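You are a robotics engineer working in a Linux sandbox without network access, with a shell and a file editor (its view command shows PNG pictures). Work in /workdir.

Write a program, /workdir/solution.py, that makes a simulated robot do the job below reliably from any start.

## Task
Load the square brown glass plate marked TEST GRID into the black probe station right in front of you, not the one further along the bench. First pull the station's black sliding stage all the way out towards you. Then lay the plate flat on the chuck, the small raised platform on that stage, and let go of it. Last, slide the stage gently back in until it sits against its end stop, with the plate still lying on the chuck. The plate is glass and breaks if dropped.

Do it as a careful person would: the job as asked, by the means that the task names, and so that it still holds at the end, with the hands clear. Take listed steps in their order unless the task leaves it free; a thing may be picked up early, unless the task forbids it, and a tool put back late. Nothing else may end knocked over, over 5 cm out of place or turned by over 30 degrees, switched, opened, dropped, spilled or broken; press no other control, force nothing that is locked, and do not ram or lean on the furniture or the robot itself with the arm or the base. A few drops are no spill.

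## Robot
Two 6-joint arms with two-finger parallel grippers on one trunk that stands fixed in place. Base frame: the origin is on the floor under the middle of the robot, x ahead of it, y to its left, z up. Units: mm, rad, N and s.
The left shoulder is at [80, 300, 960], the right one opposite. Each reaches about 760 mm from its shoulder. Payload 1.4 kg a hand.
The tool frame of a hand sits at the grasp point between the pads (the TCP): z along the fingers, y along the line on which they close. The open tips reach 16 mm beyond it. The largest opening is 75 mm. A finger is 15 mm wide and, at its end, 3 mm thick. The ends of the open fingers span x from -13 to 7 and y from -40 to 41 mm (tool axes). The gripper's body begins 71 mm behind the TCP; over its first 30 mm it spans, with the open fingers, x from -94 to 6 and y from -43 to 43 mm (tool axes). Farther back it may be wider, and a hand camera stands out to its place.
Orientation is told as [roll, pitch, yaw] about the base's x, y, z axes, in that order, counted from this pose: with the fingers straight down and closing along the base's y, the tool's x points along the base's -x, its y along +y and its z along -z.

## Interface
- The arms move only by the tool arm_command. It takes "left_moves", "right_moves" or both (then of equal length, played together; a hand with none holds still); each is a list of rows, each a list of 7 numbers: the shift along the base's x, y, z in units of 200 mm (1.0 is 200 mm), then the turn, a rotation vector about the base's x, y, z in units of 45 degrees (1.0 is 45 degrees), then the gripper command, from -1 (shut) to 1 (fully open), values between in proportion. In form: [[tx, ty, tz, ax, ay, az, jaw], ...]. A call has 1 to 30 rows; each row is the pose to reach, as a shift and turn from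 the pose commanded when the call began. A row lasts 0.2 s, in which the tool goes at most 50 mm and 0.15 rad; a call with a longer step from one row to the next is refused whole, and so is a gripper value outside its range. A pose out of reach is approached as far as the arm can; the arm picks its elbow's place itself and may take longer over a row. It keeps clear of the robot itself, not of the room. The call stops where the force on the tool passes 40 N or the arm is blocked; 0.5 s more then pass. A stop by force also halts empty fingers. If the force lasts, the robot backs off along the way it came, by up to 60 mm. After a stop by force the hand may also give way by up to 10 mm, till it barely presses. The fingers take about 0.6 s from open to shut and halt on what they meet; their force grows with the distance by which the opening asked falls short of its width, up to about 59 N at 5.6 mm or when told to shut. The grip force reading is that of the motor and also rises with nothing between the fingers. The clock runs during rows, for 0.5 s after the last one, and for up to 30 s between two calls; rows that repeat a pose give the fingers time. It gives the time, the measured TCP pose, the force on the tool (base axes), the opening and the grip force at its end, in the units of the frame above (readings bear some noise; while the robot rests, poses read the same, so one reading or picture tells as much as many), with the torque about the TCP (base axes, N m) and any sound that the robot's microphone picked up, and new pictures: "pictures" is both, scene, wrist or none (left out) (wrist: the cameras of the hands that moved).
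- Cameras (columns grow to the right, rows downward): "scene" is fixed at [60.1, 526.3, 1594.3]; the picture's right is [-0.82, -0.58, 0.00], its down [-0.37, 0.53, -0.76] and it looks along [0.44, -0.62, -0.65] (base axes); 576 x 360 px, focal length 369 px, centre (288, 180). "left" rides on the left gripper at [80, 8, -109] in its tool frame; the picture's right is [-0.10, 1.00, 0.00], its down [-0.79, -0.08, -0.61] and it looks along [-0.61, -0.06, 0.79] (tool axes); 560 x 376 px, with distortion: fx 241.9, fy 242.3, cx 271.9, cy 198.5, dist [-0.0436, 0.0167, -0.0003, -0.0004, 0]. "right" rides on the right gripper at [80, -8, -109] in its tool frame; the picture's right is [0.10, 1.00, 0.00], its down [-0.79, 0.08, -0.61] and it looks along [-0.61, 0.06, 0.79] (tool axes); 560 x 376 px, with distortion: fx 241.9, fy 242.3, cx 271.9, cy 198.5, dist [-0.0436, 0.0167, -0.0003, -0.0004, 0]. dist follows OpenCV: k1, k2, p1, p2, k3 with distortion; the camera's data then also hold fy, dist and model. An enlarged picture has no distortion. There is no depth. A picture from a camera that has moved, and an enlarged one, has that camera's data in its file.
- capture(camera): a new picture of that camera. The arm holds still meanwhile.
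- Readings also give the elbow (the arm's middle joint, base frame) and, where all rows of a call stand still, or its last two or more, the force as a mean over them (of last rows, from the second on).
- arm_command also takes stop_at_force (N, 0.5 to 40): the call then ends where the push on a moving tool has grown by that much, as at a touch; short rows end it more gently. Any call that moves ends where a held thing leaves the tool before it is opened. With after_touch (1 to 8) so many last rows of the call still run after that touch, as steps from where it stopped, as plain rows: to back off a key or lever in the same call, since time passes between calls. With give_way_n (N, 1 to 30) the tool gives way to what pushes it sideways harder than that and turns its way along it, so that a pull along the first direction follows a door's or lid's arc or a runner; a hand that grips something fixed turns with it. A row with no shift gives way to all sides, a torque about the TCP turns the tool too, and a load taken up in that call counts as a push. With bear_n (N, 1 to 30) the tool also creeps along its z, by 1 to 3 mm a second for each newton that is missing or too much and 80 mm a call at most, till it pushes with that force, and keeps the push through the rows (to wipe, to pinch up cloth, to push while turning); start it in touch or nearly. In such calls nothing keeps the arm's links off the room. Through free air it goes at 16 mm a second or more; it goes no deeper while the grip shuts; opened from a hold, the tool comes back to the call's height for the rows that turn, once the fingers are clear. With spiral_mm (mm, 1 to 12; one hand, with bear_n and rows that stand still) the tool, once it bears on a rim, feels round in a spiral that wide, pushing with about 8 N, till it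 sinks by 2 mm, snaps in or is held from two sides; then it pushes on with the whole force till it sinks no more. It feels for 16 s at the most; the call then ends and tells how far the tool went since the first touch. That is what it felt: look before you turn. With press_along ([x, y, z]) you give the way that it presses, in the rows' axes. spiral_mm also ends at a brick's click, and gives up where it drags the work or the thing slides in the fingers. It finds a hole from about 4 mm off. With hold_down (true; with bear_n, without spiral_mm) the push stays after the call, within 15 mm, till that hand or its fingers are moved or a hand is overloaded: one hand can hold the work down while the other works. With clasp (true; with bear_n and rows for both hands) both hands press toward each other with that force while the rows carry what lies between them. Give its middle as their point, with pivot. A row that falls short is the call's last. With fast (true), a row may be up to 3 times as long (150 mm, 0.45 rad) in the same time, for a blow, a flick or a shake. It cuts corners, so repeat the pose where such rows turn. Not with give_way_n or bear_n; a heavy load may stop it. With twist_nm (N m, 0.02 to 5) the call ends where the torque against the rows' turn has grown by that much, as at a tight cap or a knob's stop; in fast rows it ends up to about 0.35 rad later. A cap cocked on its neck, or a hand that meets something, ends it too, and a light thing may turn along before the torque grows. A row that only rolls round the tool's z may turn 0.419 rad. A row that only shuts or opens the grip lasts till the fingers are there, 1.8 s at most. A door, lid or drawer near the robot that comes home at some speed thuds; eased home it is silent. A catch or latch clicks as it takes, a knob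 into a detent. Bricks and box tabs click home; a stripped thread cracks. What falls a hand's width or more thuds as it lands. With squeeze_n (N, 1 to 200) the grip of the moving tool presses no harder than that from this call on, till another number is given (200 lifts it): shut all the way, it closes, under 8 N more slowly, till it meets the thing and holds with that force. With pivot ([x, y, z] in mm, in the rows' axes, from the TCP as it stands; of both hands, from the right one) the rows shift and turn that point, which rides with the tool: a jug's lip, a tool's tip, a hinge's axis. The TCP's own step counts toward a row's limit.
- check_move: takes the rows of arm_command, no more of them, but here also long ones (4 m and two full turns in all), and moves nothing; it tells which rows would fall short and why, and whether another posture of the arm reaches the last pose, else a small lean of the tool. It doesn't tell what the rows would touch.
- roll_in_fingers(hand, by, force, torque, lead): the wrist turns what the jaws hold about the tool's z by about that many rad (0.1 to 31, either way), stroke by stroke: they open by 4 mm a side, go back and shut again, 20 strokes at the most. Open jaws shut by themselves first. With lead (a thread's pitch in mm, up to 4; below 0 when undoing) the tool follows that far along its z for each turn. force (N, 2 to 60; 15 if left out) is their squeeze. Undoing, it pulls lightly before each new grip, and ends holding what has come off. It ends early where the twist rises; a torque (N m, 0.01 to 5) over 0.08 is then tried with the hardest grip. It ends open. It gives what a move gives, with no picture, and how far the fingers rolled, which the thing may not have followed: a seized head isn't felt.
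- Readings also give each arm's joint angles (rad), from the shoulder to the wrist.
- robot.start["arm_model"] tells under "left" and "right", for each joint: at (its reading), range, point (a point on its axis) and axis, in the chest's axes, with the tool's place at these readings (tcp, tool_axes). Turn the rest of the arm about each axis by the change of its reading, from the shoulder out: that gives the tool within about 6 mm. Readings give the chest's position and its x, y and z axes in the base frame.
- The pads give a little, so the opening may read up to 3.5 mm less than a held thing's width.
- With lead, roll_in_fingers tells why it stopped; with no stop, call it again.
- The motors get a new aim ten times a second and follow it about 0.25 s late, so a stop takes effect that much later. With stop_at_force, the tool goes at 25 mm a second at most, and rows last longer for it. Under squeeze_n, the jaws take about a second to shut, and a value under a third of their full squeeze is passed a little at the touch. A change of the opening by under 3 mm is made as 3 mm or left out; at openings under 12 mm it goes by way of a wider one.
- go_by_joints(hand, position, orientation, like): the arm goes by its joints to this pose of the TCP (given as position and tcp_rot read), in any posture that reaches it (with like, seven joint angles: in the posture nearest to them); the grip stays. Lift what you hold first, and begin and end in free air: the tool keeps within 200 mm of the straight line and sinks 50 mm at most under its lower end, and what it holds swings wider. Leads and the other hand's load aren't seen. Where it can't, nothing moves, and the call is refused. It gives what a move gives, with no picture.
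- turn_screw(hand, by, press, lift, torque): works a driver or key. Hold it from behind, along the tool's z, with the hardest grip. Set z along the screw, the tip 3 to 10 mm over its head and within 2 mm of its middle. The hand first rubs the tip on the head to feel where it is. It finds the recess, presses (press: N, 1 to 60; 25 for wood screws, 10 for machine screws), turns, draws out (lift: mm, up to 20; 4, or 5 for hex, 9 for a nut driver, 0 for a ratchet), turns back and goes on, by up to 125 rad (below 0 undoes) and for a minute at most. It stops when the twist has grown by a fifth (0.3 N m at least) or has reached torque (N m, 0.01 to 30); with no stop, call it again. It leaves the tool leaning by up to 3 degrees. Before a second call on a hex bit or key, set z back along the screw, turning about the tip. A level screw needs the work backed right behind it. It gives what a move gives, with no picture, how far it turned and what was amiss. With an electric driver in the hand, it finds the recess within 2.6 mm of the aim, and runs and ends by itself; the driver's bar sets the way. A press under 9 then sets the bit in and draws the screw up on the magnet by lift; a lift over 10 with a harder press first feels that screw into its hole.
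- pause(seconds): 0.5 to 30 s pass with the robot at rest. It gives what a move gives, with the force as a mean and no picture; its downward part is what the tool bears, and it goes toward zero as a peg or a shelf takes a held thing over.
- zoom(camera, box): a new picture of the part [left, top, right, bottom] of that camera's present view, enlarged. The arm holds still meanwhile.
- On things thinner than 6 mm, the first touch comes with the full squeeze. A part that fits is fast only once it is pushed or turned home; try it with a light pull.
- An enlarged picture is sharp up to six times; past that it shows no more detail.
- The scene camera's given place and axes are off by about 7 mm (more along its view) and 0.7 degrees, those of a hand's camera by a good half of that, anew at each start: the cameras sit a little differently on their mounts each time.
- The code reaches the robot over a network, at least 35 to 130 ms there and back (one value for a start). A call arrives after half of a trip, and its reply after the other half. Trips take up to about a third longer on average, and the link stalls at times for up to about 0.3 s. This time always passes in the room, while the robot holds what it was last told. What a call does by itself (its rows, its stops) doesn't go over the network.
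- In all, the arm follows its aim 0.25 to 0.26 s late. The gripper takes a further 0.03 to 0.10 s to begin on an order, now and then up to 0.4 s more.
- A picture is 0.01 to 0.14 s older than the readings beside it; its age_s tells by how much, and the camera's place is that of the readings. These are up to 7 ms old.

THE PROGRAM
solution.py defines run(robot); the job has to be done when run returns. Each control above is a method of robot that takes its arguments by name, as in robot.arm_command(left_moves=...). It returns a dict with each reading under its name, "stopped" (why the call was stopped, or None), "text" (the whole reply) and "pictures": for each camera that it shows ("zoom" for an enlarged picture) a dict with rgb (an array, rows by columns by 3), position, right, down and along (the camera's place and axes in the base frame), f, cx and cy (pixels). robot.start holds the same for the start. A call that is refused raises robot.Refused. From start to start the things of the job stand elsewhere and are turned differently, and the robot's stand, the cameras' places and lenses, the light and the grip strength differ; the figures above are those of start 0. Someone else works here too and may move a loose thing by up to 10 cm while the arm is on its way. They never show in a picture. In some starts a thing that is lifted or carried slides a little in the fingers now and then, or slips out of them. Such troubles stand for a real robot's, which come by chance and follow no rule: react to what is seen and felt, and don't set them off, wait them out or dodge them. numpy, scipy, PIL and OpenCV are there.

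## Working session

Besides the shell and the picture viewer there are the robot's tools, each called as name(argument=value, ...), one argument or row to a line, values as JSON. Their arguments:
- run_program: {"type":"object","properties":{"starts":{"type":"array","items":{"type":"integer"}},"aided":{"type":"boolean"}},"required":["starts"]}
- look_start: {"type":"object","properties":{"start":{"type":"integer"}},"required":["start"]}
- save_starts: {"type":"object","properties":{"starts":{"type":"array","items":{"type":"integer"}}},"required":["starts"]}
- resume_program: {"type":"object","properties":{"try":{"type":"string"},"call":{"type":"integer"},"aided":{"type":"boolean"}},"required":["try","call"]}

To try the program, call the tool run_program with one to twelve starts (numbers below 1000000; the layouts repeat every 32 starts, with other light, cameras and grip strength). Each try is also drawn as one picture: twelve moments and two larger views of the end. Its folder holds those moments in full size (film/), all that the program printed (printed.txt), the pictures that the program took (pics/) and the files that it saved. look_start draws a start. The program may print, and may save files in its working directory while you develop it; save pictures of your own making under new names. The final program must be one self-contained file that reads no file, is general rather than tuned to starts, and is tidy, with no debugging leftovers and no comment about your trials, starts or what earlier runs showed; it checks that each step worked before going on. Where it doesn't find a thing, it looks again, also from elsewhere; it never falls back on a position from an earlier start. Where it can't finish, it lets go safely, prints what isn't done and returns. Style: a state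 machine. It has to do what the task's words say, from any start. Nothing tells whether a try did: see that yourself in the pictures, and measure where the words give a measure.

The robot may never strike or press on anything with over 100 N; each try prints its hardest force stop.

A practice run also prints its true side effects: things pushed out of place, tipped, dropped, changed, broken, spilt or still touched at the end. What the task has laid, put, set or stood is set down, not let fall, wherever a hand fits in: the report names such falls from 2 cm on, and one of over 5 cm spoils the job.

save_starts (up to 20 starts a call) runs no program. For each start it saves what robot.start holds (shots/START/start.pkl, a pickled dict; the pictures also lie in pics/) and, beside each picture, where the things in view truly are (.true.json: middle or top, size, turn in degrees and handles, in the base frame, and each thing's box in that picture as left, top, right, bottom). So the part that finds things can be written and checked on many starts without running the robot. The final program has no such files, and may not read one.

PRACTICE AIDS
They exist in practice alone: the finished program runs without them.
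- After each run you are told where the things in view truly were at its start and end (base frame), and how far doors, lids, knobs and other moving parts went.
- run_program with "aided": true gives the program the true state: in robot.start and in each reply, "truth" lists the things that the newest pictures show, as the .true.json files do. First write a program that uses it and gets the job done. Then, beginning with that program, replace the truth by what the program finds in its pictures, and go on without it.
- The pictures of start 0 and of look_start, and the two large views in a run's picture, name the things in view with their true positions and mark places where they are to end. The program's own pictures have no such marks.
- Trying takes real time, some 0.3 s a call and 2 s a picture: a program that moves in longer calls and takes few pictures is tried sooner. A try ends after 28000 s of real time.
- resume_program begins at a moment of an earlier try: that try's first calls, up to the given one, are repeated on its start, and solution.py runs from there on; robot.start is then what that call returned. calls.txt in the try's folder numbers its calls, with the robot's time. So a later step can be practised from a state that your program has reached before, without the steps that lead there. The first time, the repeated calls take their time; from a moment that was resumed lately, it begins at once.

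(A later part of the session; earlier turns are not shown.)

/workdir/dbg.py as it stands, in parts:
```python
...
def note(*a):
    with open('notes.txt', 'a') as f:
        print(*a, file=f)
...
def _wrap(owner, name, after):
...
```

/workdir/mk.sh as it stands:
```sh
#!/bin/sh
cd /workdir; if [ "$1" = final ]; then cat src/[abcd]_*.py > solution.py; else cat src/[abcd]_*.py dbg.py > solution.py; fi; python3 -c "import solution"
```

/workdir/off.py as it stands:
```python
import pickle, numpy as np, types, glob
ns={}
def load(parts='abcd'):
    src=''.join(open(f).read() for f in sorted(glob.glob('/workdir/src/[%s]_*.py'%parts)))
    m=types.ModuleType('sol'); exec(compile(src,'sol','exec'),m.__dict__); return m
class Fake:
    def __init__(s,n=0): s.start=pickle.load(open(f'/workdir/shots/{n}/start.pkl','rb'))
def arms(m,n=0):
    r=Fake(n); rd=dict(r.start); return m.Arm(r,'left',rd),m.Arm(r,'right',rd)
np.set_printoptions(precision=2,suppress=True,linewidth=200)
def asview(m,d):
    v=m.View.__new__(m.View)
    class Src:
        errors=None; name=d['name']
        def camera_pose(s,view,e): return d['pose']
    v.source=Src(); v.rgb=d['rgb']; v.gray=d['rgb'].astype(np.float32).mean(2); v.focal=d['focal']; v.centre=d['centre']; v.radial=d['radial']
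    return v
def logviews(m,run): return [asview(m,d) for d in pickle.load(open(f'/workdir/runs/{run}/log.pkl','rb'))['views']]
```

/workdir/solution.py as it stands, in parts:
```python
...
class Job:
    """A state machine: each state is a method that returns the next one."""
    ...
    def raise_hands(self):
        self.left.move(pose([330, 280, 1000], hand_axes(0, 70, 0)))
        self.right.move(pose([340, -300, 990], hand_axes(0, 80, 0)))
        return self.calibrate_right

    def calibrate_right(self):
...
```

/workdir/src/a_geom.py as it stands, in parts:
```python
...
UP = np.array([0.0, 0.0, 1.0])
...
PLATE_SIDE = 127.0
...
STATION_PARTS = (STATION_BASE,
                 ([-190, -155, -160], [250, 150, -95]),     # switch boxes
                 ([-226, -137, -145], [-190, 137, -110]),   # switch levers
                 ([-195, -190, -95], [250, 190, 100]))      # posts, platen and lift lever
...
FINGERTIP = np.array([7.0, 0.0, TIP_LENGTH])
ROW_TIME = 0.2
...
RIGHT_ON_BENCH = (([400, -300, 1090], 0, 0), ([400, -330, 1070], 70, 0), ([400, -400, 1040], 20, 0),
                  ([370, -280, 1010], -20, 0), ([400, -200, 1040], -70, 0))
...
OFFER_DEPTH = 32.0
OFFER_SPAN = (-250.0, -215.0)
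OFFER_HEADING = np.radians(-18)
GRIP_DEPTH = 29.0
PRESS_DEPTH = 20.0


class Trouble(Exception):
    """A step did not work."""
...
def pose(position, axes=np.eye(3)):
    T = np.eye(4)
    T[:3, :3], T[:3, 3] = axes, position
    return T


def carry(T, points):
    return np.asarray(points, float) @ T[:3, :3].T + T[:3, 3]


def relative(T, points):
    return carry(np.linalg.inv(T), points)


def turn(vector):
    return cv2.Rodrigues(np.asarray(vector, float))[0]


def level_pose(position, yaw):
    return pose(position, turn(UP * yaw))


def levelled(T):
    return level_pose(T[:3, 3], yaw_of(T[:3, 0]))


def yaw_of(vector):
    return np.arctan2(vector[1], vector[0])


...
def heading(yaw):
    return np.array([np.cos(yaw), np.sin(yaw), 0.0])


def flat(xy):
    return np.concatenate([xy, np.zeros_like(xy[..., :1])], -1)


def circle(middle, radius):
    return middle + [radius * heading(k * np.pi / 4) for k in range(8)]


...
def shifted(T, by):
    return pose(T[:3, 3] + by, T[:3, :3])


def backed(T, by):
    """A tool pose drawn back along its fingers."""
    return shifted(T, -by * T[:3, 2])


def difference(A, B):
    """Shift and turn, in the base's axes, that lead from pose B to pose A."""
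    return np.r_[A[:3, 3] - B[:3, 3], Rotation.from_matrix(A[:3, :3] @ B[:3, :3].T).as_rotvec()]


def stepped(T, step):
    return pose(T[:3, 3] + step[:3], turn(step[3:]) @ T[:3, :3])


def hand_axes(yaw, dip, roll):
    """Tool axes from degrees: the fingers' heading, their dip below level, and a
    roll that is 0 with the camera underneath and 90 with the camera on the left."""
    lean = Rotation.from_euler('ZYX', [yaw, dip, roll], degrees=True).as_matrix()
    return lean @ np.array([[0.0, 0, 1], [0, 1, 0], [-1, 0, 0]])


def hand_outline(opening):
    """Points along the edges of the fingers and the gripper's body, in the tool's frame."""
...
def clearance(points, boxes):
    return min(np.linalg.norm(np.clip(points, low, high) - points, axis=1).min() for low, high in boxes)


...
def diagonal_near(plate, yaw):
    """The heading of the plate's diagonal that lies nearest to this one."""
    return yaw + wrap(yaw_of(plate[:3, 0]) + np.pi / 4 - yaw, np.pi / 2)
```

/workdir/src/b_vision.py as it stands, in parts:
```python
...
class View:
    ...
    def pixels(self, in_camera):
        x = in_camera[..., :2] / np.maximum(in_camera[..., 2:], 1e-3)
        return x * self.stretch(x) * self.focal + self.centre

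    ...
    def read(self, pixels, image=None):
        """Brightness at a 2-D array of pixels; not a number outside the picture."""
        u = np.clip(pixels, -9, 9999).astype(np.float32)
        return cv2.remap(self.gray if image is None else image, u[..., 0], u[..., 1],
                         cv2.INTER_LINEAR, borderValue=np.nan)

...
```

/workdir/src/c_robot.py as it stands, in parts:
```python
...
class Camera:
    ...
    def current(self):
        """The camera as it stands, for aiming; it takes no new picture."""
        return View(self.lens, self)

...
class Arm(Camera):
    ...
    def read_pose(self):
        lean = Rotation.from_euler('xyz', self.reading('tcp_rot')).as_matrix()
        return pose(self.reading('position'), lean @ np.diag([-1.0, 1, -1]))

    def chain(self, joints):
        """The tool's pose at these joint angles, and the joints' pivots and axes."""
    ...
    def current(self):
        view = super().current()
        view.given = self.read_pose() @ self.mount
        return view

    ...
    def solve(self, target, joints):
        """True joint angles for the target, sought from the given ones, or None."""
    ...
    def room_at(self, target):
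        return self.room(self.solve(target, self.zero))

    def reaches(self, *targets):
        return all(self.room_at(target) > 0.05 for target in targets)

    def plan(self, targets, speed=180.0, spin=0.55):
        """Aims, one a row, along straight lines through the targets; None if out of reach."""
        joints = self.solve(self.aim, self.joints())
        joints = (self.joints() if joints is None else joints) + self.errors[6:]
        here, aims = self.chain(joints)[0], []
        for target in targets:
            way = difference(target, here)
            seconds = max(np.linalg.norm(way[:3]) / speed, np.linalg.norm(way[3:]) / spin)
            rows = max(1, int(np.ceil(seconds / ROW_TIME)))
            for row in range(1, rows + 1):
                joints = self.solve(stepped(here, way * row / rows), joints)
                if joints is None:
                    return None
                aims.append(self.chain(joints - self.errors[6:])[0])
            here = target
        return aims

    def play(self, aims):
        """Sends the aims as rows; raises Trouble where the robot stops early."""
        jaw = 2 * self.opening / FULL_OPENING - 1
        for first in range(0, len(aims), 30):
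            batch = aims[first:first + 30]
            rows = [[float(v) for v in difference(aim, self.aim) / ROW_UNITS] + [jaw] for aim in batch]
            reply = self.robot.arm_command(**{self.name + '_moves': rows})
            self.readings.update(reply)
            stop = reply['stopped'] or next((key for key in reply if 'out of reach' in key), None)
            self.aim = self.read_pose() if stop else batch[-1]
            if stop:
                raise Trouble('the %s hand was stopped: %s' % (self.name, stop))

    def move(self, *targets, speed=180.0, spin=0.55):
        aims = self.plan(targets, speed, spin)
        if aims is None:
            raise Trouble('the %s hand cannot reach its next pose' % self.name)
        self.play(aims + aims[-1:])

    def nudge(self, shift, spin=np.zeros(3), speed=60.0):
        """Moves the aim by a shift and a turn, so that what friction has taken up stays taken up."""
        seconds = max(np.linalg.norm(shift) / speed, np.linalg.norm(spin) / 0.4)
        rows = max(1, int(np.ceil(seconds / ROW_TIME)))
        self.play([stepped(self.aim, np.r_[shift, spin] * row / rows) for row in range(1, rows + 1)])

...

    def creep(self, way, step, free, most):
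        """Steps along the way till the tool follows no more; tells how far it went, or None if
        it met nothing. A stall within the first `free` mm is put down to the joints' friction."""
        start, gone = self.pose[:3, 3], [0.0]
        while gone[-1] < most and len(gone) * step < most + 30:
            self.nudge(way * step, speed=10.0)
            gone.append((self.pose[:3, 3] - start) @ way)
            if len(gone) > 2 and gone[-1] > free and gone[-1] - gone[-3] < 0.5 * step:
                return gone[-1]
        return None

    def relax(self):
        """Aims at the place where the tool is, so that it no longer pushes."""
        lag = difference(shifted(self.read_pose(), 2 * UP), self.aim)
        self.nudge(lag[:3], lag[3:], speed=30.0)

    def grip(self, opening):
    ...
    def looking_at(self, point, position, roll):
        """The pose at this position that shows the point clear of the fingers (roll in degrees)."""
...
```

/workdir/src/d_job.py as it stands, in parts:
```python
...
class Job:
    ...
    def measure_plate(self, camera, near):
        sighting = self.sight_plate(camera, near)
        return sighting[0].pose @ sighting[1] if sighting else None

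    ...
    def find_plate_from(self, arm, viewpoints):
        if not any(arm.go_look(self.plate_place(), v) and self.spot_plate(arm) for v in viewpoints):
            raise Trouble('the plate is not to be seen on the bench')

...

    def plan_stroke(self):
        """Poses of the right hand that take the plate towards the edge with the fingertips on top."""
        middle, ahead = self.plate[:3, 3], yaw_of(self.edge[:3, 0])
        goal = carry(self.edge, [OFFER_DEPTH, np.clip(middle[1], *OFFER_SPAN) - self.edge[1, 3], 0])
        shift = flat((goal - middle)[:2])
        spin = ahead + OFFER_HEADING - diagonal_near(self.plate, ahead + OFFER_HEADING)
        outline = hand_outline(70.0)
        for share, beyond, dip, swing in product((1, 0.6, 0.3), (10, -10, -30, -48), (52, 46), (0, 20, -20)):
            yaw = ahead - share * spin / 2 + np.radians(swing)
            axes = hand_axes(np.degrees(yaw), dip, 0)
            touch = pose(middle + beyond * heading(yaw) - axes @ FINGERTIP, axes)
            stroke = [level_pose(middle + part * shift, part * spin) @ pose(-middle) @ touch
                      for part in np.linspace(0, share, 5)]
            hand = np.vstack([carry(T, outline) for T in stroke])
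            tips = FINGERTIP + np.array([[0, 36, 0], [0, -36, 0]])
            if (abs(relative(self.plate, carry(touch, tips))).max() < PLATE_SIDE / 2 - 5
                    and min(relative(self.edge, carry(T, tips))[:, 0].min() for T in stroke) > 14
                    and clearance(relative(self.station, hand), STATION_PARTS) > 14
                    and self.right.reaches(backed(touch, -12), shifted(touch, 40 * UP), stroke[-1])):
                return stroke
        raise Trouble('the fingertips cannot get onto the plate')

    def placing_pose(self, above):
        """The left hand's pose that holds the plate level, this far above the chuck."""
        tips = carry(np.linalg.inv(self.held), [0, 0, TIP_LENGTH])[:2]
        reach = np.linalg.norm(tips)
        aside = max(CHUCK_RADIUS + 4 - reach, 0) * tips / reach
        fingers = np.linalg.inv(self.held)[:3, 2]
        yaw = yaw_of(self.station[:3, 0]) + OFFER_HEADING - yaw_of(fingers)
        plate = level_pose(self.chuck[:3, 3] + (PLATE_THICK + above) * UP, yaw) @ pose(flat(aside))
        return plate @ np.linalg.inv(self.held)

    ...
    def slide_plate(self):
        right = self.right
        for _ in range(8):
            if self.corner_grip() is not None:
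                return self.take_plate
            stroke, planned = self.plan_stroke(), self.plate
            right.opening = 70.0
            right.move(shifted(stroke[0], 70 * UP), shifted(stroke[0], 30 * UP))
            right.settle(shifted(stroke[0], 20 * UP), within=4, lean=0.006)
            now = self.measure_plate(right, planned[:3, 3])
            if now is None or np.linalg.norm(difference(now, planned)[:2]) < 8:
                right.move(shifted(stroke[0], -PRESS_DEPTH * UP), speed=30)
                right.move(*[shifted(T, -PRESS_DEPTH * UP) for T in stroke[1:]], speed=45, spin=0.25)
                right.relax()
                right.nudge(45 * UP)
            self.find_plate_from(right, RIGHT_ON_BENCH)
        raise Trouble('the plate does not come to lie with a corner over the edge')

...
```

```bash
cd /workdir; sed -n '/done calibrate_left/,$p' runs/010_start13/notes.txt | cut -c1-170 | head -90
```

```text
== done calibrate_left
    . l 10 t37 [ 432.3   24.8 1263.9] lag [-2.3  5.3  6.2] [-0.7 -0.7  0.6] F [ 1.9 -2.1  0.6] gap 75.0 0.0 
  capture left v11
  chuck left v12 [ 755.2   47.  1104.6] yaw -0.1 tilt [0. 0.] 
== done find_station
  handle [ 652.9   60.  1003.7] dip 31
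    . l 7 t39 [ 512.2   96.4 1097.3] lag [-0.3 -0.8 -5.7] [ 0.8  1.1 -0.2] F [-3.4  1.4 -0.5] gap 45.1 0.0 
    . l 7 t42 [ 611.5   70.9 1028.4] lag [ 4.  -1.5 -1.3] [-0.  -0.4 -0.4] F [-8.9  4.2 -1.5] gap 45.1 0.1 
    . l 1 t42 [ 615.1   69.5 1026.3] lag [ 4.4 -1.6 -0.6] [-0.2 -0.5 -0.5] F [-5.7  2.1 -0.1] gap 45.1 0.0 
    . l 3 t44 [ 637.2   62.3 1015.5] lag [ 3. -0. -3.] [ 0.1  0.1 -0.3] F [-6.2  3.6 -0.7] gap 45.1 0.2 
    . l 1 t44 [ 637.9   63.7 1014.9] lag [ 1.4  0.5 -3.9] [ 0.3  0.5 -0.2] F [ 2.  -1.8  1.2] gap 45.1 0.1 
    . l 2 t45 [ 652.2   59.4 1004.4] lag [ 3.6  0.1 -3.8] [ 0.5  0.6 -0.2] F [-10.5   5.2  -1.7] gap 45.1 0.0 
    . l 3 t47 [ 652.5   59.3 1005.3] lag [ 3.3  0.3 -4.7] [ 0.5  0.7 -0.3] F [-7.3  3.2 -0.3] gap 9.9 53.0 
    . l 20 t52 [ 485.4   57.9 1006.3] lag [-6.4  5.8 -4.4] [1.4 1.1 0.6] F [ 7.3 -4.9  0.6] gap 9.9 53.1 
    . l 2 t53 [ 482.    58.  1006.1] lag [-6.5  5.8 -4.2] [1.4 1.1 0.6] F [ 6.3 -4.4  0.7] gap 9.9 53.0 
    . l 2 t54 [ 478.2   57.9 1006. ] lag [-6.1  6.  -4.1] [1.4 1.1 0.6] F [ 7.4 -3.9  1.4] gap 9.9 52.4 
    . l 2 t55 [ 475.3   57.9 1005.9] lag [-6.7  6.  -4. ] [1.4 1.1 0.6] F [ 6.8 -4.   0.5] gap 9.9 53.1 
    . l 2 t56 [ 472.1   57.9 1006. ] lag [-7.  6. -4.] [1.4 1.1 0.6] F [ 6.8 -4.1  0.2] gap 9.9 53.4 
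    . l 2 t57 [ 469.7   58.1 1005.9] lag [-8.1  6.  -3.8] [1.4 1.1 0.6] F [ 7.1 -3.9  0.4] gap 9.9 52.2 
    . l 2 t58 [ 465.3   57.9 1006. ] lag [-7.1  6.3 -3.9] [1.4 1.1 0.6] F [ 6.2 -3.3 -0.4] gap 9.9 53.2 
    . l 2 t59 [ 462.    58.3 1006.1] lag [-7.3  6.  -3.9] [1.5 1.  0.6] F [ 6.5 -4.9  0.3] gap 9.9 53.1 
    . l 2 t60 [ 461.    57.8 1006.1] lag [-9.8  6.5 -3.9] [1.5 1.1 0.7] F [10.4 -4.7 -0.1] gap 9.9 53.1 
    . l 2 t61 [ 460.7   57.5 1006.2] lag [-13.    6.7  -4.1] [1.7 1.6 0.8] F [13.5 -5.5 -0.7] gap 9.9 53.2 
  creep 24.680140516748796 (3.5, np.float64(16.919420604709387), np.float64(34.91942060470939))
    . l 3 t62 [ 461.9   57.7 1005.9] lag [-1.2 -0.2  2.2] [0.  0.1 0. ] F [ 0.7  1.3 -2.7] gap 9.9 52.8 
    . l 3 t64 [ 461.9   57.7 1006. ] lag [-1.2 -0.2  2.1] [0.  0.1 0. ] F [ 1.   0.2 -1.2] gap 44.9 0.0 
    . l 3 t65 [ 439.7   62.5 1029.9] lag [-3.6  1.8  0.1] [0.1 0.3 0.4] F [ 3.5 -2.2  0.6] gap 44.9 0.0 
    . l 3 t66 [ 404.5   74.3 1044.2] lag [-2.1 -2.5  8.9] [-0.7 -0.6  0.5] F [-0.3  0.6 -1.4] gap 44.9 0.1 
    . l 8 t68 [ 429.3   33.9 1268. ] lag [ 0.8 -3.8  2.1] [-0.2 -0.6  0.1] F [-2.5  4.  -2.5] gap 44.9 0.0 
  chuck left v13 [ 563.8   44.2 1106.4] yaw -0.4 tilt [0. 0.] 
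    . l 8 t71 [ 340.7  198.9 1134.8] lag [-0.7  1.  -4.9] [ 0.7  0.6 -0.1] F [ 1.7 -1.8  3.8] gap 44.9 0.0 
== done pull_stage
    . r 8 t73 [ 396.7 -299.2 1090.1] lag [ 3.2 -0.8 -0.1] [-0.1 -0.7  0.5] F [-1.5 -0.2 -1.9] gap 75.0 0.0 
  plate right v14 [ 574.6 -233.4  905.2] yaw 179.2 tilt [0. 0.] 
  capture right v15
  edge [ 442.1 -234.6  903.2] yaw 0.5 tilt [0. 0.]
== done find_edge
  stroke [ 580.1 -234.8  922.2] [ 479.6 -231.7  922.2] 28.0 dip 52
    . r 9 t76 [ 579.3 -236.2  957. ] lag [ 0.8  1.5 -4.9] [-0.1  0.3 -0.1] F [1.7 0.8 1.2] gap 69.9 0.1 
    . r 2 t77 [ 582.  -234.   944.5] lag [-1.   0.7 -7.3] [-0.3  0.9 -0.3] F [0.1 0.  1.7] gap 69.9 0.1 
    . r 1 t78 [ 580.6 -234.2  938.9] lag [-1.5  0.1 -4. ] [-0.1  0.6 -0.3] F [-8.8 -2.7 -3. ] gap 69.9 0.1 
  plate right v16 [ 518.7 -228.9  907.1] yaw 178.0 tilt [-0. -0.] 
    . r 8 t81 [ 402.3 -298.3 1084.2] lag [-2.3 -1.7  5.9] [-0.2 -0.7  0.4] F [1.2 1.2 0.1] gap 69.9 0.1 
  plate right v17 [ 520.  -230.4  905.7] yaw 178.0 tilt [0. 0.] 
  stroke [ 525.5 -231.8  922.6] [ 479.5 -228.6  922.6] 30.0 dip 52
    . r 9 t83 [ 524.9 -232.2  959.1] lag [ 0.5  0.5 -6.5] [-0.3  0.4 -0.3] F [ 0.4 -1.   0.7] gap 69.9 0.1 
    . r 2 t84 [ 524.1 -233.   942.7] lag [ 2.   1.7 -6.5] [-0.4  0.1 -0.3] F [1.6 0.6 1.2] gap 69.9 0.0 
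    . r 1 t85 [ 526.  -231.5  941.5] lag [ 1.6  1.5 -5.5] [-0.3  0.3 -0.4] F [-2.9 -1.6  1.1] gap 69.9 0.1 
  plate right v18 [ 519.2 -228.6  906.8] yaw 178.1 tilt [-0.1 -0.1] 
    . r 7 t88 [ 533.5 -232.8  921.9] lag [ -8.    1.1 -19.6] [0.  2.5 0.5] F [-2.5  0.2  4.5] gap 69.9 0.3 
    . r 13 t91 [ 499.1 -223.9  921.5] lag [-19.2  -4.7 -19.6] [-1.4  5.2  0.6] F [1.2 1.  3.3] gap 69.9 0.1 
    . r 5 t92 [ 499.8 -223.3  922.8] lag [-0.7 -0.6  0.7] [-0.1  0.1 -0.1] F [4.  0.2 1.5] gap 69.9 0.1 
    . r 4 t94 [ 498.6 -222.6  959.5] lag [ 0.1 -1.4  9.1] [ 0.  -0.6 -0.1] F [-0.6  0.1 -2.6] gap 69.9 0.0 
    . r 6 t96 [ 399.4 -300.  1086.9] lag [ 0.6 -0.   3.2] [-0.1 -0.8  0.4] F [-1.1  1.  -2.2] gap 69.9 0.1 
  plate right v19 [ 496.2 -223.5  905.9] yaw -168.7 tilt [ 0.1 -0. ] 
  stroke [ 501.8 -224.2  922.8] [ 479.6 -222.4  922.8] 16.0 dip 52
    . r 10 t99 [ 500.6 -222.8  958.9] lag [ 1.2 -1.5 -6.2] [-0.1  0.5 -0.4] F [ 0.5 -1.   2.4] gap 69.9 0.0 
    . r 2 t100 [ 502.1 -223.8  942. ] lag [ 1.  -1.9 -5.3] [ 0.   0.5 -0.5] F [0.3 0.1 1.5] gap 69.9 0.1 
  plate right v20 [ 496.3 -223.2  906.5] yaw -168.8 tilt [-0.  -0.1] 
    . r 7 t102 [ 510.7 -223.3  921.7] lag [ -8.9  -1.  -19.2] [-0.1  3.1 -0. ] F [1.6 1.1 6.5] gap 69.9 0.0 
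    . r 9 t104 [ 498.8 -219.8  921.6] lag [-18.8  -2.6 -19.4] [-0.9  4.9  1. ] F [4.8 0.4 2.7] gap 69.9 0.0 
    . r 5 t106 [ 498.8 -220.2  922.5] lag [-0.1  0.5  1.1] [ 0.  -0.1 -0.2] F [ 0.2 -0.5  0.3] gap 69.9 0.1 
    . r 4 t108 [ 497.3 -219.8  960.9] lag [ 1.  -0.1  7.9] [ 0.1 -0.7 -0.3] F [-1.   0.2 -2.1] gap 69.9 0.0 
    . r 7 t110 [ 399.9 -299.8 1092.4] lag [ 0.1 -0.2 -2.5] [-0.   0.3  0.2] F [-2.7  2.4 -2.5] gap 69.9 0.0 
  plate right v21 [ 497.4 -220.6  905.2] yaw -164.6 tilt [ 0.1 -0.1] 
  stroke [ 503.  -221.2  922.2] [ 479.6 -219.7  922.2] 12.0 dip 52
    . r 11 t113 [ 502.6 -221.6  958.2] lag [ 0.4  0.5 -6.2] [-0.5  0.6 -0.5] F [-0.3 -0.2  2. ] gap 69.9 0.0 
    . r 2 t114 [ 504.9 -220.6  942.5] lag [-1.4 -0.1 -6.4] [-0.3  0.5 -0.3] F [-0.6 -0.7  2.2] gap 69.9 0.1 
  plate right v22 [ 497.  -219.4  906.5] yaw -164.5 tilt [-0.  -0.1] 
    . r 7 t116 [ 512.3 -221.2  921.7] lag [ -9.2   0.1 -19.9] [-0.1  3.1  0.1] F [1.6 0.1 5.4] gap 69.9 0.1 
    . r 9 t118 [ 500.  -216.4  921.6] lag [-20.   -3.3 -20.1] [-0.9  5.4  0.7] F [3.6 0.9 2.2] gap 69.9 0.0 
    . r 5 t120 [ 500.2 -216.6  922.7] lag [-0.3  0.3  0.9] [0.1 0.1 0. ] F [ 0.6  0.4 -0.9] gap 69.9 0.2 
    . r 4 t122 [ 499.3 -217.3  960.1] lag [0.3 0.9 8.7] [ 0.3 -0.7  0. ] F [-1.6  0.7 -5.1] gap 69.9 0.0 
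    . r 8 t124 [ 400.1 -300.1 1088.6] lag [-0.1  0.1  1.4] [ 0.  -0.1  0.1] F [-3.8  1.9 -3.7] gap 69.9 0.1 
  plate right v23 [ 495.2 -216.2  905.4] yaw -159.6 tilt [ 0.1 -0.1] 
  stroke [ 500.8 -216.5  922.3] [ 479.6 -215.5  922.3] 7.0 dip 52
    . r 11 t127 [ 499.8 -217.   958.6] lag [ 1.   0.5 -6.3] [-0.3  0.1 -0.3] F [-0.2  0.6  2. ] gap 69.9 0.1 
    . r 2 t128 [ 501.4 -216.4  942.3] lag [ 0.6  0.4 -6.3] [-0.2  0.5 -0.4] F [-0.5 -0.8  1.8] gap 69.9 0.1 
    . r 1 t129 [ 501.4 -216.6  942.4] lag [ 0.   0.4 -6.4] [-0.   0.8 -0.5] F [-0.2 -0.5  2.4] gap 69.9 0.1 
    . r 1 t130 [ 500.  -217.3  937.7] lag [ 0.8  1.2 -1.7] [ 0.1  0.2 -0.3] F [-2.9 -0.9 -1.5] gap 69.9 0.1 
    . r 1 t130 [ 501.5 -216.5  939.8] lag [0.1 1.1 0.8] [ 0.2 -0.  -0.2] F [2.  0.3 0.5] gap 69.9 0.2 
  plate right v24 [ 495.2 -215.3  907. ] yaw -159.5 tilt [-0.1 -0.2] 
    . r 8 t133 [ 511.  -215.5  921.7] lag [-10.1  -1.  -19.8] [-0.3  3.1  0.4] F [2.  0.7 4.6] gap 69.9 0.2 
    . r 5 t135 [ 499.7 -212.4  921.5] lag [-19.7  -3.1 -19.8] [-0.8  5.3  0.7] F [3.2 0.9 2.9] gap 69.9 0.0 
    . r 5 t136 [ 500.3 -212.3  922.8] lag [-0.6 -0.1  0.7] [0.2 0.2 0.2] F [ 3.3 -0.1  1.5] gap 69.9 0.1 
    . r 4 t138 [ 497.2 -213.5  961.4] lag [2.1 1.  7.3] [ 0.4 -0.6  0.2] F [-2.4 -0.6 -3.7] gap 69.9 0.1 
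    . r 8 t140 [ 398.9 -300.9 1088.6] lag [1.1 0.9 1.4] [0.1 0.2 0.3] F [-2.5  0.8 -3.6] gap 69.9 0.1 
  plate right v25 [ 493.  -213.7  905.5] yaw -155.0 tilt [ 0.1 -0. ] 
  stroke [ 498.7 -213.8  922.4] [ 479.6 -214.5  922.4] 2.0 dip 52
    . r 11 t143 [ 498.8 -213.3  958.8] lag [-0.2 -0.5 -6.5] [-0.1  0.7 -0.3] F [-0.1 -0.5  2.3] gap 69.9 0.1 
```

```bash
cd /workdir; python3 - <<'EOF'
s=open('src/c_robot.py').read()
a=s.index("    def plan(self"); b=s.index("    def play(self")
s=s[:a]+'''    def aimed_joints(self):
        joints = self.solve(self.aim, self.joints())
        return (self.joints() if joints is None else joints) + self.errors[6:]

    def plan(self, targets, speed=180.0, spin=0.55):
        """Aims, one a row, along straight lines through the targets; None if out of reach."""
        joints = self.aimed_joints()
        here, aims = self.chain(joints)[0], []
        for target in targets:
            way = difference(target, here)
            seconds = max(np.linalg.norm(way[:3]) / speed, np.linalg.norm(way[3:]) / spin)
            rows = max(1, int(np.ceil(seconds / ROW_TIME)))
            for row in range(1, rows + 1):
                joints = self.solve(stepped(here, way * row / rows), joints)
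                if joints is None:
                    return None
                aims.append(self.chain(joints - self.errors[6:])[0])
            here = target
        return aims

'''+s[b:]
s=s.replace("self.play(aims + aims[-1:])","self.play(aims)")
a=s.index("    def nudge"); b=s.index("    def creep")
s=s[:a]+'''    def follow(self, *targets, speed=60.0, spin=0.4):
        """Like move, but the aim keeps its present lead on the tool, and so its push."""
        lead = difference(self.chain(self.aimed_joints())[0], self.pose)
        self.move(*[stepped(target, lead) for target in targets], speed=speed, spin=spin)

    def nudge(self, shift, speed=60.0):
        self.follow(shifted(self.pose, shift), speed=speed)

    def settle(self, target, within=1.5, lean=0.008):
        """Works against the joints' friction till the tool is at the target."""
        for _ in range(6):
            miss = difference(target, self.pose)
            if np.linalg.norm(miss[:3]) < within and np.linalg.norm(miss[3:]) < lean:
                break
            self.follow(target)

'''+s[b:]
s=s.replace('''        lag = difference(shifted(self.read_pose(), 2 * UP), self.aim)
        self.nudge(lag[:3], lag[3:], speed=30.0)
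''','''        self.move(shifted(self.pose, 2 * UP), speed=30.0)
''')
open('src/c_robot.py','w').write(s)

s=open('src/d_job.py').read()
a=s.index("    def plan_stroke"); b=s.index("    def placing_pose")
s=s[:a]+'''    def offer_misses(self):
        """The shift and the turn that would lay the plate's corner over the edge."""
        middle, yaw = self.plate[:3, 3], yaw_of(self.edge[:3, 0]) + OFFER_HEADING
        goal = carry(self.edge, [OFFER_DEPTH, np.clip(middle[1], *OFFER_SPAN) - self.edge[1, 3], 0])
        return flat((goal - middle)[:2]), yaw - diagonal_near(self.plate, yaw)

    def stroke(self, hand):
        """Poses that lead the plate to the edge with the fingertips on top, as far as that is safe.
        The plate turns only while it slides, so a short way with much turning takes a swerve."""
        shift, spin = self.offer_misses()
        spin = spin if abs(spin) > TURN_LEEWAY else 0.0
        swerve = np.sqrt(max((SLIDE_PER_TURN * spin) ** 2 - shift @ shift, 0)) / 2 * -self.edge[:3, 1]
        middle, poses = self.plate[:3, 3], []
        tips = FINGERTIP + np.outer([1, -1], [0, PRESS_OPENING / 2, 0])
        if abs(relative(self.plate, carry(hand, tips))).max() > PLATE_SIDE / 2 - 5:
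            return poses
        for part in np.linspace(0, 1, 9):
            place = middle + part * shift + (1 - abs(2 * part - 1)) * swerve
            T = level_pose(place, part * spin) @ pose(-middle) @ hand
            if not (relative(self.edge, carry(T, tips))[:, 0].min() > 14
                    and clearance(relative(self.station, carry(T, hand_outline(PRESS_OPENING))), STATION_PARTS) > 12
                    and self.right.reaches(backed(T, -14))):
                break
            poses.append(T)
        return poses

    def pressing_pose(self):
        """Where to set the fingertips down for the longest stroke."""
        ahead, spin = yaw_of(self.edge[:3, 0]), self.offer_misses()[1]
        best = []
        for beyond, dip, swing in product((6, -12, -30, -48), (52, 46), (0, 20, -20)):
            yaw = ahead - 0.6 * spin + np.radians(swing)
            axes = hand_axes(np.degrees(yaw), dip, 0)
            touch = pose(self.plate[:3, 3] + beyond * heading(yaw) - axes @ FINGERTIP, axes)
            if self.right.reaches(shifted(touch, 50 * UP)):
                best = max(best, self.stroke(touch), key=len)
            if len(best) == 9:
                break
        if len(best) < 2:
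            raise Trouble('the fingertips cannot get onto the plate')
        return best[0]

    def drag_plate(self):
        """With the fingertips pressed on the plate, strokes and looks in turn."""
        for _ in range(4):
            shift, spin = self.offer_misses()
            poses = self.stroke(self.right.pose)
            if len(poses) < 2 or np.linalg.norm(shift) < 4 and abs(spin) < TURN_LEEWAY:
                return
            moved = poses[-1] @ np.linalg.inv(poses[0]) @ self.plate
            self.right.follow(*poses[1:], speed=50, spin=0.3)
            now = self.measure_plate(self.right, moved[:3, 3])
            self.plate = levelled(moved if now is None else now)
            if now is None:
                return

'''+s[b:]
a=s.index("            stroke, planned = self.plan_stroke()"); b=s.index("            self.find_plate_from(right, RIGHT_ON_BENCH)\n        raise Trouble('the plate does not come")
s=s[:a]+'''            touch = self.pressing_pose()
            right.opening = PRESS_OPENING
            right.move(shifted(touch, 50 * UP), shifted(touch, 22 * UP))
            right.settle(shifted(touch, 20 * UP), within=5)
            now = self.measure_plate(right, self.plate[:3, 3])
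            if now is None or np.linalg.norm(difference(now, self.plate)[:2]) < 8:
                right.move(shifted(touch, -PRESS_DEPTH * UP), speed=30)
                self.drag_plate()
                right.relax()
                right.nudge(45 * UP)
'''+s[b:]
open('src/d_job.py','w').write(s)
s=open('src/a_geom.py').read()
s=s.replace("PRESS_DEPTH = 20.0\n","PRESS_DEPTH = 17.0\nPRESS_OPENING = 72.0\nSLIDE_PER_TURN = 220.0\nTURN_LEEWAY = np.radians(7)\n")
open('src/a_geom.py','w').write(s)
s=open('dbg.py').read()
import re
s=re.sub(r"_wrap\(Job, 'plan_stroke'.*\n","_wrap(Job, 'pressing_pose', lambda o, j: note('  press', o[:3, 3], 'yaw %.0f dip %.0f' % (np.degrees(yaw_of(o[:3, 2])), np.degrees(np.arcsin(-o[2, 2]))), j.offer_misses()[0], np.degrees(j.offer_misses()[1]).round(), len(j.stroke(o))))\n",s)
open('dbg.py','w').write(s)
EOF
./mk.sh
```

```text
(no output)
```

run_program(
  starts=[13],
)

```text
start 13: the program crashed; ended at 106 s after 80 calls; force stops 0; side effects: none; picture: runs/011_start13/film.png
truly, at the start (base frame, mm): probe station 2 stage middle [759.0, 40.0, 1009.0], slid to 0.0 (shut 0.0, open 190.0); photomask middle [582.0, -233.0, 901.0], turned 180.0 degrees; probe station 2 chuck top [760.0, 40.0, 1105.0], turned -90.0 degrees; breakdown tester lead middle [511.0, 217.0, 918.0]; ohmmeter lead middle [532.0, 249.0, 974.0]; breakdown tester range knob middle [563.0, 350.0, 947.0], turned to 0.0 degrees (shut 0.0, open 180.0); breakdown tester run button middle [570.0, 398.0, 952.0], slid to -0.0 (shut 0.0, open 4.0); probe station 2 vacuum switch middle [557.0, 165.0, 977.0], turned to -0.0 degrees (shut 0.0, open 50.0); ohmmeter range knob middle [568.0, 350.0, 1047.0], turned to 0.0 degrees (shut 0.0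, open 180.0); ohmmeter run button middle [575.0, 398.0, 1052.0], slid to -0.0 (shut 0.0, open 4.0); probe station 2 ring light switch middle [557.0, -87.0, 977.0], turned to -0.0 degrees (shut 0.0, open 50.0); breakdown tester middle [710.0, 410.0, 950.0], turned -90.0 degrees; ohmmeter middle [715.0, 410.0, 1050.0], turned -90.0 degrees; lab stool middle [570.0, -130.0, 333.0], turned -110.0 degrees
truly, at the end (base frame, mm): probe station 2 stage middle [569.0, 40.0, 1009.0], slid to 190.0 (shut 0.0, open 190.0); photomask middle [484.0, -246.0, 901.0], turned -157.0 degrees; probe station 2 chuck top [570.0, 40.0, 1105.0], turned -90.0 degrees; ohmmeter lead middle [528.0, 248.0, 980.0]; probe station 2 vacuum switch middle [557.0, 165.0, 977.0], turned to -0.0 degrees (shut 0.0, open 50.0); breakdown tester lead middle [511.0, 217.0, 918.0]; probe station 2 ring light switch middle [557.0, -87.0, 977.0], turned to -0.0 degrees (shut 0.0, open 50.0); ohmmeter range knob middle [568.0, 350.0, 1047.0], turned to 0.0 degrees (shut 0.0, open 180.0); ohmmeter run button middle [575.0, 398.0, 1052.0], slid to -0.0 (shut 0.0, open 4.0); breakdown tester range knob middle [563.0, 350.0, 947.0], turned to 0.0 degrees (shut 0.0, open 180.0); breakdown tester run button middle [570.0, 398.0, 952.0], slid to -0.0 (shut 0.0, open 4.0); computer monitor middle [770.0, -465.0, 1133.0], turned -90.0 degrees; ohmmeter middle [715.0, 410.0, 1050.0], turned -90.0 degrees
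truly, parts that move: probe station 2 stage slides from 0 (shut) to 190 (open) mm: 0 at the start, 0 to 190 on the way, 190 at the end; breakdown tester range knob turns from 0 (shut) to 180 (open) degrees: 0 at the start, 0 to 0 on the way, 0 at the end; breakdown tester run button slides from 0 (shut) to 4 (open) mm: -0 at the start, -0 to -0 on the way, -0 at the end; probe station 2 vacuum switch turns from 0 (shut) to 50 (open) degrees: -0 at the start, -0 to -0 on the way, -0 at the end; ohmmeter range knob turns from 0 (shut) to 180 (open) degrees: 0 at the start, 0 to 0 on the way, 0 at the end; ohmmeter run button slides from 0 (shut) to 4 (open) mm: -0 at the start, -0 to -0 on the way, -0 at the end; probe station 2 ring light switch turns from 0 (shut) to 50 (open) degrees: -0 at the start, -0 to -0 on the way, -0 at the end; probe station 2 probe lift lever turns from 0 (shut) to 36 (open) degrees: 36 at the start, 36 to 36 on the way, 36 at the end
Traceback (most recent call last):
  File "solution.py", line 1078, in run
    job.run()
    ~~~~~~~^^
  File "solution.py", line 1029, in run
    state = state()
  File "solution.py", line 1049, in g
    o = f(*a, **k)
  File "solution.py", line 972, in take_plate
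    self.find_plate_from(right, RIGHT_ON_GRIP)
    ~~~~~~~~~~~~~~~~~~~~^^^^^^^^^^^^^^^^^^^^^^
  File "solution.py", line 757, in find_plate_from
    raise Trouble('the plate is not to be seen on the bench')
<run_path>.Trouble: the plate is not to be seen on the bench
```

```bash
cd /workdir; sed -n '/done find_edge/,$p' runs/011_start13/notes.txt | cut -c1-170 | head -90
cat > t15.py <<'EOF'
from off import *
import itertools
m=load(); L,R=arms(m)
pts=[(479,-250,902),(479,-215,902),(529,-250,902),(529,-215,902)]
res=[]
for x,y,z,roll,ab in itertools.product((380,440,500),(-420,-470),(1050,1100,1150),(-80,-40,0,40,80),(0,60,120)):
    o=[]
    for c in pts:
        c=np.array(c,float); t=R.looking_at(c+ab*m.UP,np.array([x,y,z],float),roll); cam=t@R.mount
        px=R.current().pixels(m.relative(cam,m.circle(c,65))); d=cam[:3,3]-c
        o.append((R.room_at(t),np.degrees(np.arcsin(d[2]/np.linalg.norm(d))),px[:,0].min(),px[:,0].max(),px[:,1].min(),px[:,1].max(),np.linalg.norm(d)))
    o=np.array(o); r=np.array([o[:,0].min(),o[:,1].min(),o[:,2].min(),o[:,3].max(),o[:,4].min(),o[:,5].max(),o[:,6].max()])
    if r[0]>0.15 and r[4]>8 and r[5]<175: res.append((r[1],x,y,z,roll,ab,r))
for r in sorted(res,key=lambda r:-r[0])[:25]: print(r[1:])
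EOF
python3 t15.py
```

```text
== done find_edge
  press [ 576.  -233.7  921.8] yaw -16 dip 52 [-100.5    0.3    0. ] 28.0 9
    . r 8 t72 [ 576.3 -235.4  951.5] lag [-0.3  1.7 -7.8] [-0.2  0.7 -0.3] F [ 0.1 -0.3  3.9] gap 72.0 0.1 
    . r 1 t73 [ 575.8 -233.9  939.9] lag [-0.1  1.8 -5.9] [-0.3  0.6 -0.4] F [-3.   0.1  0.4] gap 72.0 0.1 
  plate right v16 [ 573.7 -234.   907.1] yaw 179.0 tilt [-0.2 -0.1] 
    . r 5 t75 [ 585.6 -234.4  922.5] lag [ -9.5   0.6 -18. ] [0.1 2.9 0.5] F [5.5 2.  4.6] gap 72.0 0.0 
    . r 16 t79 [ 495.4 -230.6  921.7] lag [-20.4   2.6 -17.5] [0.1 4.8 1.1] F [7.3 1.2 3.3] gap 72.0 0.2 
  plate right v17 [ 509.2 -230.7  906. ] yaw -176.5 tilt [ 0.  -0.3] 
    . r 12 t82 [ 469.5 -258.4  921.3] lag [-20.1   5.1 -17.1] [0.1 5.1 1.1] F [ 2.6 -0.3  2.4] gap 72.0 0.1 
  plate right v18 [ 492.  -252.9  905.6] yaw -170.6 tilt [ 0.1 -0.2] 
    . r 5 t84 [ 470.  -260.1  922.2] lag [-0.6  1.7  1. ] [0.1 0.2 0.2] F [3.  0.  1.6] gap 72.0 0.1 
    . r 4 t86 [ 468.8 -260.   961.4] lag [0.5 1.7 7. ] [ 0.1 -0.8  0. ] F [-2.6 -0.2 -2.7] gap 72.0 0.0 
    . r 5 t88 [ 397.8 -298.4 1092.6] lag [ 2.3 -1.6 -2.7] [-0.4  0.3 -0.1] F [-5.3  1.7 -6. ] gap 72.0 0.1 
  plate right v19 [ 492.4 -255.2  904.4] yaw -171.0 tilt [0.1 0. ] 
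  press [ 494.  -255.6  921.3] yaw -11 dip 52 [-18.3   5.5   0. ] 19.0 9
    . r 8 t90 [ 496.2 -253.9  949.7] lag [-2.2 -1.7 -6.4] [-0.1  0.6 -0.3] F [ 1.1 -0.1  2.3] gap 72.0 0.1 
    . r 1 t91 [ 493.2 -255.6  939.6] lag [-1.4 -1.7 -4.6] [ 0.   0.5 -0.3] F [0.9 0.2 1.7] gap 72.0 0.0 
  plate right v20 [ 492.6 -253.9  906.2] yaw -171.0 tilt [-0.1 -0. ] 
    . r 6 t93 [ 502.8 -254.8  921.3] lag [ -8.7  -0.7 -17.3] [0.1 2.7 0.3] F [1.3 0.4 5.9] gap 72.0 0.1 
    . r 8 t95 [ 492.1 -251.8  921.4] lag [-16.9   5.2 -17.6] [0.  4.6 1.6] F [ 4.4 -1.   3.8] gap 72.0 0.1 
  plate right v21 [ 493.7 -250.7  905.9] yaw -160.4 tilt [ 0.  -0.3] 
    . r 8 t98 [ 476.2 -248.2  921.4] lag [-20.4   2.3 -17.7] [-0.1  5.   1.1] F [3.5 0.4 3.9] gap 72.0 0.0 
  plate right v22 [ 482.4 -246.7  905.7] yaw -157.1 tilt [ 0.1 -0.2] 
    . r 8 t100 [ 466.5 -246.8  921.4] lag [-19.1   1.2 -17.7] [-0.2  4.9  0.3] F [ 3.6 -0.1  3.3] gap 72.0 0.0 
  plate right v23 [ 475.4 -245.7  905.7] yaw -156.8 tilt [ 0.1 -0.2] 
    . r 5 t102 [ 467.  -246.8  922.1] lag [-0.4 -0.   1.3] [0.1 0.1 0.1] F [ 1.9 -0.1 -0.6] gap 72.0 0.1 
    . r 4 t104 [ 464.9 -247.7  961.6] lag [1.6 0.9 6.9] [ 0.2 -0.6  0.2] F [-1.4  0.1 -4.3] gap 72.0 0.0 
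    . r 5 t105 [ 399.2 -300.7 1090. ] lag [ 0.7  0.7 -0. ] [-0.1  0.2  0.2] F [-1.6 -0.1 -1.5] gap 72.0 0.1 
  plate right v24 [ 475.7 -247.4  905.2] yaw -157.1 tilt [0.1 0. ] 
== done slide_plate
  unreachable right ([410, -450, 1060], -30, 30)
  unreachable right ([440, -480, 1100], -80, 60)
  unreachable right ([380, -430, 1030], 20, 0)
  ! take_plate Trouble('the plate is not to be seen on the bench')
errors left [ 1.2 -0.3  3.7] [-0.2  0.   0.1  1.2  0.1 -0.3  2.4  2.6 -5. ]
errors right [ 2.7  0.7 -2.3] [-0.2  0.2  0.1 -0.1 -0.3 -0.1  2.4  1.   2.7]
errors scene [-6.5  3.6  4. ] [0.4 0.6 0.1]
```

```bash
cd /workdir; sed -i 's/itertools.product((380,440,500),(-420,-470),(1050,1100,1150),(-80,-40,0,40,80),(0,60,120))/itertools.product((320,360,400),(-380,-420),(1020,1070,1120),(-90,-40,0,40,90),(0,40,90))/; s/r\[0\]>0.15 and r\[4\]>8 and r\[5\]<175/r[0]>0.1 and r[4]>5 and r[5]<200/' t15.py; python3 t15.py
cat > e5.py <<'EOF'
def run(robot):
    j = Job(robot); R = j.right
    j.raise_hands(); j.calibrate_right(); j.find_plate_from(R, RIGHT_ON_BENCH)
    def tip(): return carry(R.pose, FINGERTIP)
    for depth, speed, opening, dip in ((17, 50, 72, 52), (17, 15, 72, 52), (30, 50, 72, 52), (10, 30, 72, 52), (17, 50, 0, 52), (17, 50, 72, 62)):
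        axes = hand_axes(0, dip, 0); touch = pose(j.plate[:3, 3] + [5, 0, 0] - axes @ FINGERTIP, axes)
        R.opening = opening
        R.move(shifted(touch, 30 * UP)); R.settle(shifted(touch, 20 * UP), within=5)
        R.move(shifted(touch, -depth * UP), speed=30)
        P = j.measure_plate(R, j.plate[:3, 3]); out = []
        for way in ([0, -50, 0], [-25, 0, 0], [0, 50, 0], [30, 0, 0]):
            t = tip(); R.nudge(np.array(way, float), speed=speed); d = tip() - t
            Q = j.measure_plate(R, P[:3, 3] + d * .8)
            if Q is None: break
            out.append((d[:2], (Q - P)[:2, 3], np.degrees(difference(Q, P)[5]).round(1))); P = Q
        note('TEST', depth, speed, opening, dip, *['| %s %s %s' % o for o in out])
        R.relax(); R.nudge(25 * UP); j.plate = levelled(P)
EOF
cat src/[abcd]_*.py dbg.py e5.py > solution.py
```

```text
(360, -380, 1020, 90, 0, array([  0.12,  24.07, 232.38, 288.87,  31.13, 140.27, 385.11]))
(320, -380, 1020, 90, 0, array([  0.15,  21.7 , 237.94, 285.64,  36.08, 135.59, 412.82]))
(360, -380, 1020, 0, 0, array([  0.11,  15.45, 212.69, 314.36,  68.81, 107.2 , 385.11]))
(320, -380, 1020, 40, 0, array([  0.14,  14.97, 223.24, 306.32,  59.98, 118.68, 412.82]))
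(320, -380, 1020, 0, 0, array([  0.18,  13.85, 217.64, 312.6 ,  72.42, 105.02, 412.82]))
```

run_program(
  starts=[3,22],
)

```text
start 3: the program crashed; ended at 101 s after 96 calls; force stops 0; side effects: none; picture: runs/012_start3/film.png
truly, at the start (base frame, mm): probe station 2 stage middle [759.0, 40.0, 1009.0], slid to 0.0 (shut 0.0, open 190.0); photomask middle [553.0, -347.0, 901.0], turned -76.0 degrees; probe station 2 chuck top [760.0, 40.0, 1105.0], turned -90.0 degrees; breakdown tester lead middle [511.0, 217.0, 918.0]; ohmmeter lead middle [528.0, 248.0, 981.0]; breakdown tester range knob middle [563.0, 350.0, 947.0], turned to 0.0 degrees (shut 0.0, open 180.0); probe station 2 vacuum switch middle [557.0, 165.0, 977.0], turned to -0.0 degrees (shut 0.0, open 50.0); ohmmeter range knob middle [568.0, 350.0, 1047.0], turned to 0.0 degrees (shut 0.0, open 180.0); probe station 2 ring light switch middle [557.0, -87.0, 977.0], turned to -0.0 degrees (shut 0.0, open 50.0); breakdown tester middle [710.0, 410.0, 950.0], turned -90.0 degrees; ohmmeter middle [715.0, 410.0, 1050.0], turned -90.0 degrees; lab stool middle [570.0, -130.0, 333.0], turned -110.0 degrees
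truly, at the end (base frame, mm): probe station 2 stage middle [759.0, 40.0, 1009.0], slid to 0.0 (shut 0.0, open 190.0); photomask middle [635.0, -278.0, 901.0], turned -67.0 degrees; probe station 2 chuck top [760.0, 40.0, 1105.0], turned -90.0 degrees; ohmmeter lead middle [528.0, 248.0, 981.0]; breakdown tester lead middle [511.0, 217.0, 918.0]; probe station 2 ring light switch middle [557.0, -87.0, 977.0], turned to -0.0 degrees (shut 0.0, open 50.0); breakdown tester range knob middle [563.0, 350.0, 947.0], turned to 0.0 degrees (shut 0.0, open 180.0); ohmmeter range knob middle [568.0, 350.0, 1047.0], turned to 0.0 degrees (shut 0.0, open 180.0); probe station 2 vacuum switch middle [557.0, 165.0, 977.0], turned to -0.0 degrees (shut 0.0, open 50.0); computer monitor middle [770.0, -465.0, 1133.0], turned -90.0 degrees; computer monitor cord middle [902.0, -469.0, 918.0]; breakdown tester middle [710.0, 410.0, 950.0], turned -90.0 degrees; ohmmeter middle [715.0, 410.0, 1050.0], turned -90.0 degrees; probe station 2 probe lift lever middle [785.0, 33.0, 1158.0], turned to 36.0 degrees (shut 0.0, open 36.0); computer monitor plug middle [1028.0, -450.0, 975.0], turned -90.0 degrees; lab stool middle [570.0, -130.0, 333.0], turned -110.0 degrees
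truly, parts that move: probe station 2 stage slides from 0 (shut) to 190 (open) mm: 0 at the start, 0 to 0 on the way, 0 at the end; breakdown tester range knob turns from 0 (shut) to 180 (open) degrees: 0 at the start, 0 to 0 on the way, 0 at the end; probe station 2 vacuum switch turns from 0 (shut) to 50 (open) degrees: -0 at the start, -0 to -0 on the way, -0 at the end; ohmmeter range knob turns from 0 (shut) to 180 (open) degrees: 0 at the start, 0 to 0 on the way, 0 at the end; probe station 2 ring light switch turns from 0 (shut) to 50 (open) degrees: -0 at the start, -0 to -0 on the way, -0 at the end; probe station 2 probe lift lever turns from 0 (shut) to 36 (open) degrees: 36 at the start, 36 to 36 on the way, 36 at the end
Traceback (most recent call last):
  File "solution.py", line 1089, in run
    R.move(shifted(touch, 30 * UP)); R.settle(shifted(touch, 20 * UP), within=5)
    ~~~~~~^^^^^^^^^^^^^^^^^^^^^^^^^
  File "solution.py", line 599, in move
    raise Trouble('the %s hand cannot reach its next pose' % self.name)
<run_path>.Trouble: the right hand cannot reach its next pose

start 22: the program crashed; ended at 31 s after 32 calls; force stops 0; side effects: mask test is still touched; picture: runs/012_start22/film.png
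truly, at the start (base frame, mm): probe station 2 stage middle [759.0, 90.0, 1009.0], slid to 0.0 (shut 0.0, open 190.0); photomask middle [579.0, -275.0, 901.0], turned -78.0 degrees; probe station 2 chuck top [760.0, 90.0, 1105.0], turned -90.0 degrees; breakdown tester lead middle [511.0, 267.0, 918.0]; ohmmeter lead middle [532.0, 299.0, 974.0]; breakdown tester range knob middle [563.0, 400.0, 947.0], turned to 0.0 degrees (shut 0.0, open 180.0); breakdown tester run button middle [570.0, 448.0, 952.0], slid to -0.0 (shut 0.0, open 4.0); ohmmeter range knob middle [568.0, 400.0, 1047.0], turned to 0.0 degrees (shut 0.0, open 180.0); ohmmeter run button middle [575.0, 448.0, 1052.0], slid to -0.0 (shut 0.0, open 4.0); probe station 2 ring light switch middle [557.0, -37.0, 977.0], turned to -0.0 degrees (shut 0.0, open 50.0); breakdown tester middle [710.0, 460.0, 950.0], turned -90.0 degrees; ohmmeter middle [715.0, 460.0, 1050.0], turned -90.0 degrees; computer mouse middle [570.0, -690.0, 919.0], turned -10.0 degrees
truly, at the end (base frame, mm): probe station 2 stage middle [759.0, 90.0, 1009.0], slid to 0.0 (shut 0.0, open 190.0); photomask middle [586.0, -317.0, 901.0], turned -77.0 degrees; probe station 2 chuck top [760.0, 90.0, 1105.0], turned -90.0 degrees; breakdown tester lead middle [511.0, 267.0, 918.0]; ohmmeter lead middle [528.0, 298.0, 980.0]; probe station 2 vacuum switch middle [557.0, 215.0, 977.0], turned to -0.0 degrees (shut 0.0, open 50.0); breakdown tester range knob middle [563.0, 400.0, 947.0], turned to 0.0 degrees (shut 0.0, open 180.0); ohmmeter range knob middle [568.0, 400.0, 1047.0], turned to 0.0 degrees (shut 0.0, open 180.0); probe station 2 ring light switch middle [557.0, -37.0, 977.0], turned to -0.0 degrees (shut 0.0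, open 50.0); breakdown tester run button middle [570.0, 448.0, 952.0], slid to -0.0 (shut 0.0, open 4.0); ohmmeter run button middle [575.0, 448.0, 1052.0], slid to -0.0 (shut 0.0, open 4.0); computer monitor middle [770.0, -415.0, 1133.0], turned -90.0 degrees; computer monitor cord middle [902.0, -419.0, 918.0]; computer mouse middle [570.0, -690.0, 919.0], turned -10.0 degrees; breakdown tester middle [710.0, 460.0, 950.0], turned -90.0 degrees; ohmmeter middle [715.0, 460.0, 1050.0], turned -90.0 degrees
truly, parts that move: probe station 2 stage slides from 0 (shut) to 190 (open) mm: 0 at the start, 0 to 0 on the way, 0 at the end; breakdown tester range knob turns from 0 (shut) to 180 (open) degrees: 0 at the start, 0 to 0 on the way, 0 at the end; breakdown tester run button slides from 0 (shut) to 4 (open) mm: -0 at the start, -0 to -0 on the way, -0 at the end; ohmmeter range knob turns from 0 (shut) to 180 (open) degrees: 0 at the start, 0 to 0 on the way, 0 at the end; ohmmeter run button slides from 0 (shut) to 4 (open) mm: -0 at the start, -0 to -0 on the way, -0 at the end; probe station 2 ring light switch turns from 0 (shut) to 50 (open) degrees: -0 at the start, -0 to -0 on the way, -0 at the end; probe station 2 vacuum switch turns from 0 (shut) to 50 (open) degrees: -0 at the start, -0 to -0 on the way, -0 at the end; breakdown tester power switch turns from 0 (shut) to 50 (open) degrees: -0 at the start, -0 to -0 on the way, -0 at the end
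Traceback (most recent call last):
  File "solution.py", line 1094, in run
    Q = j.measure_plate(R, P[:3, 3] + d * .8)
                           ~^^^^^^^
TypeError: 'NoneType' object is not subscriptable
```

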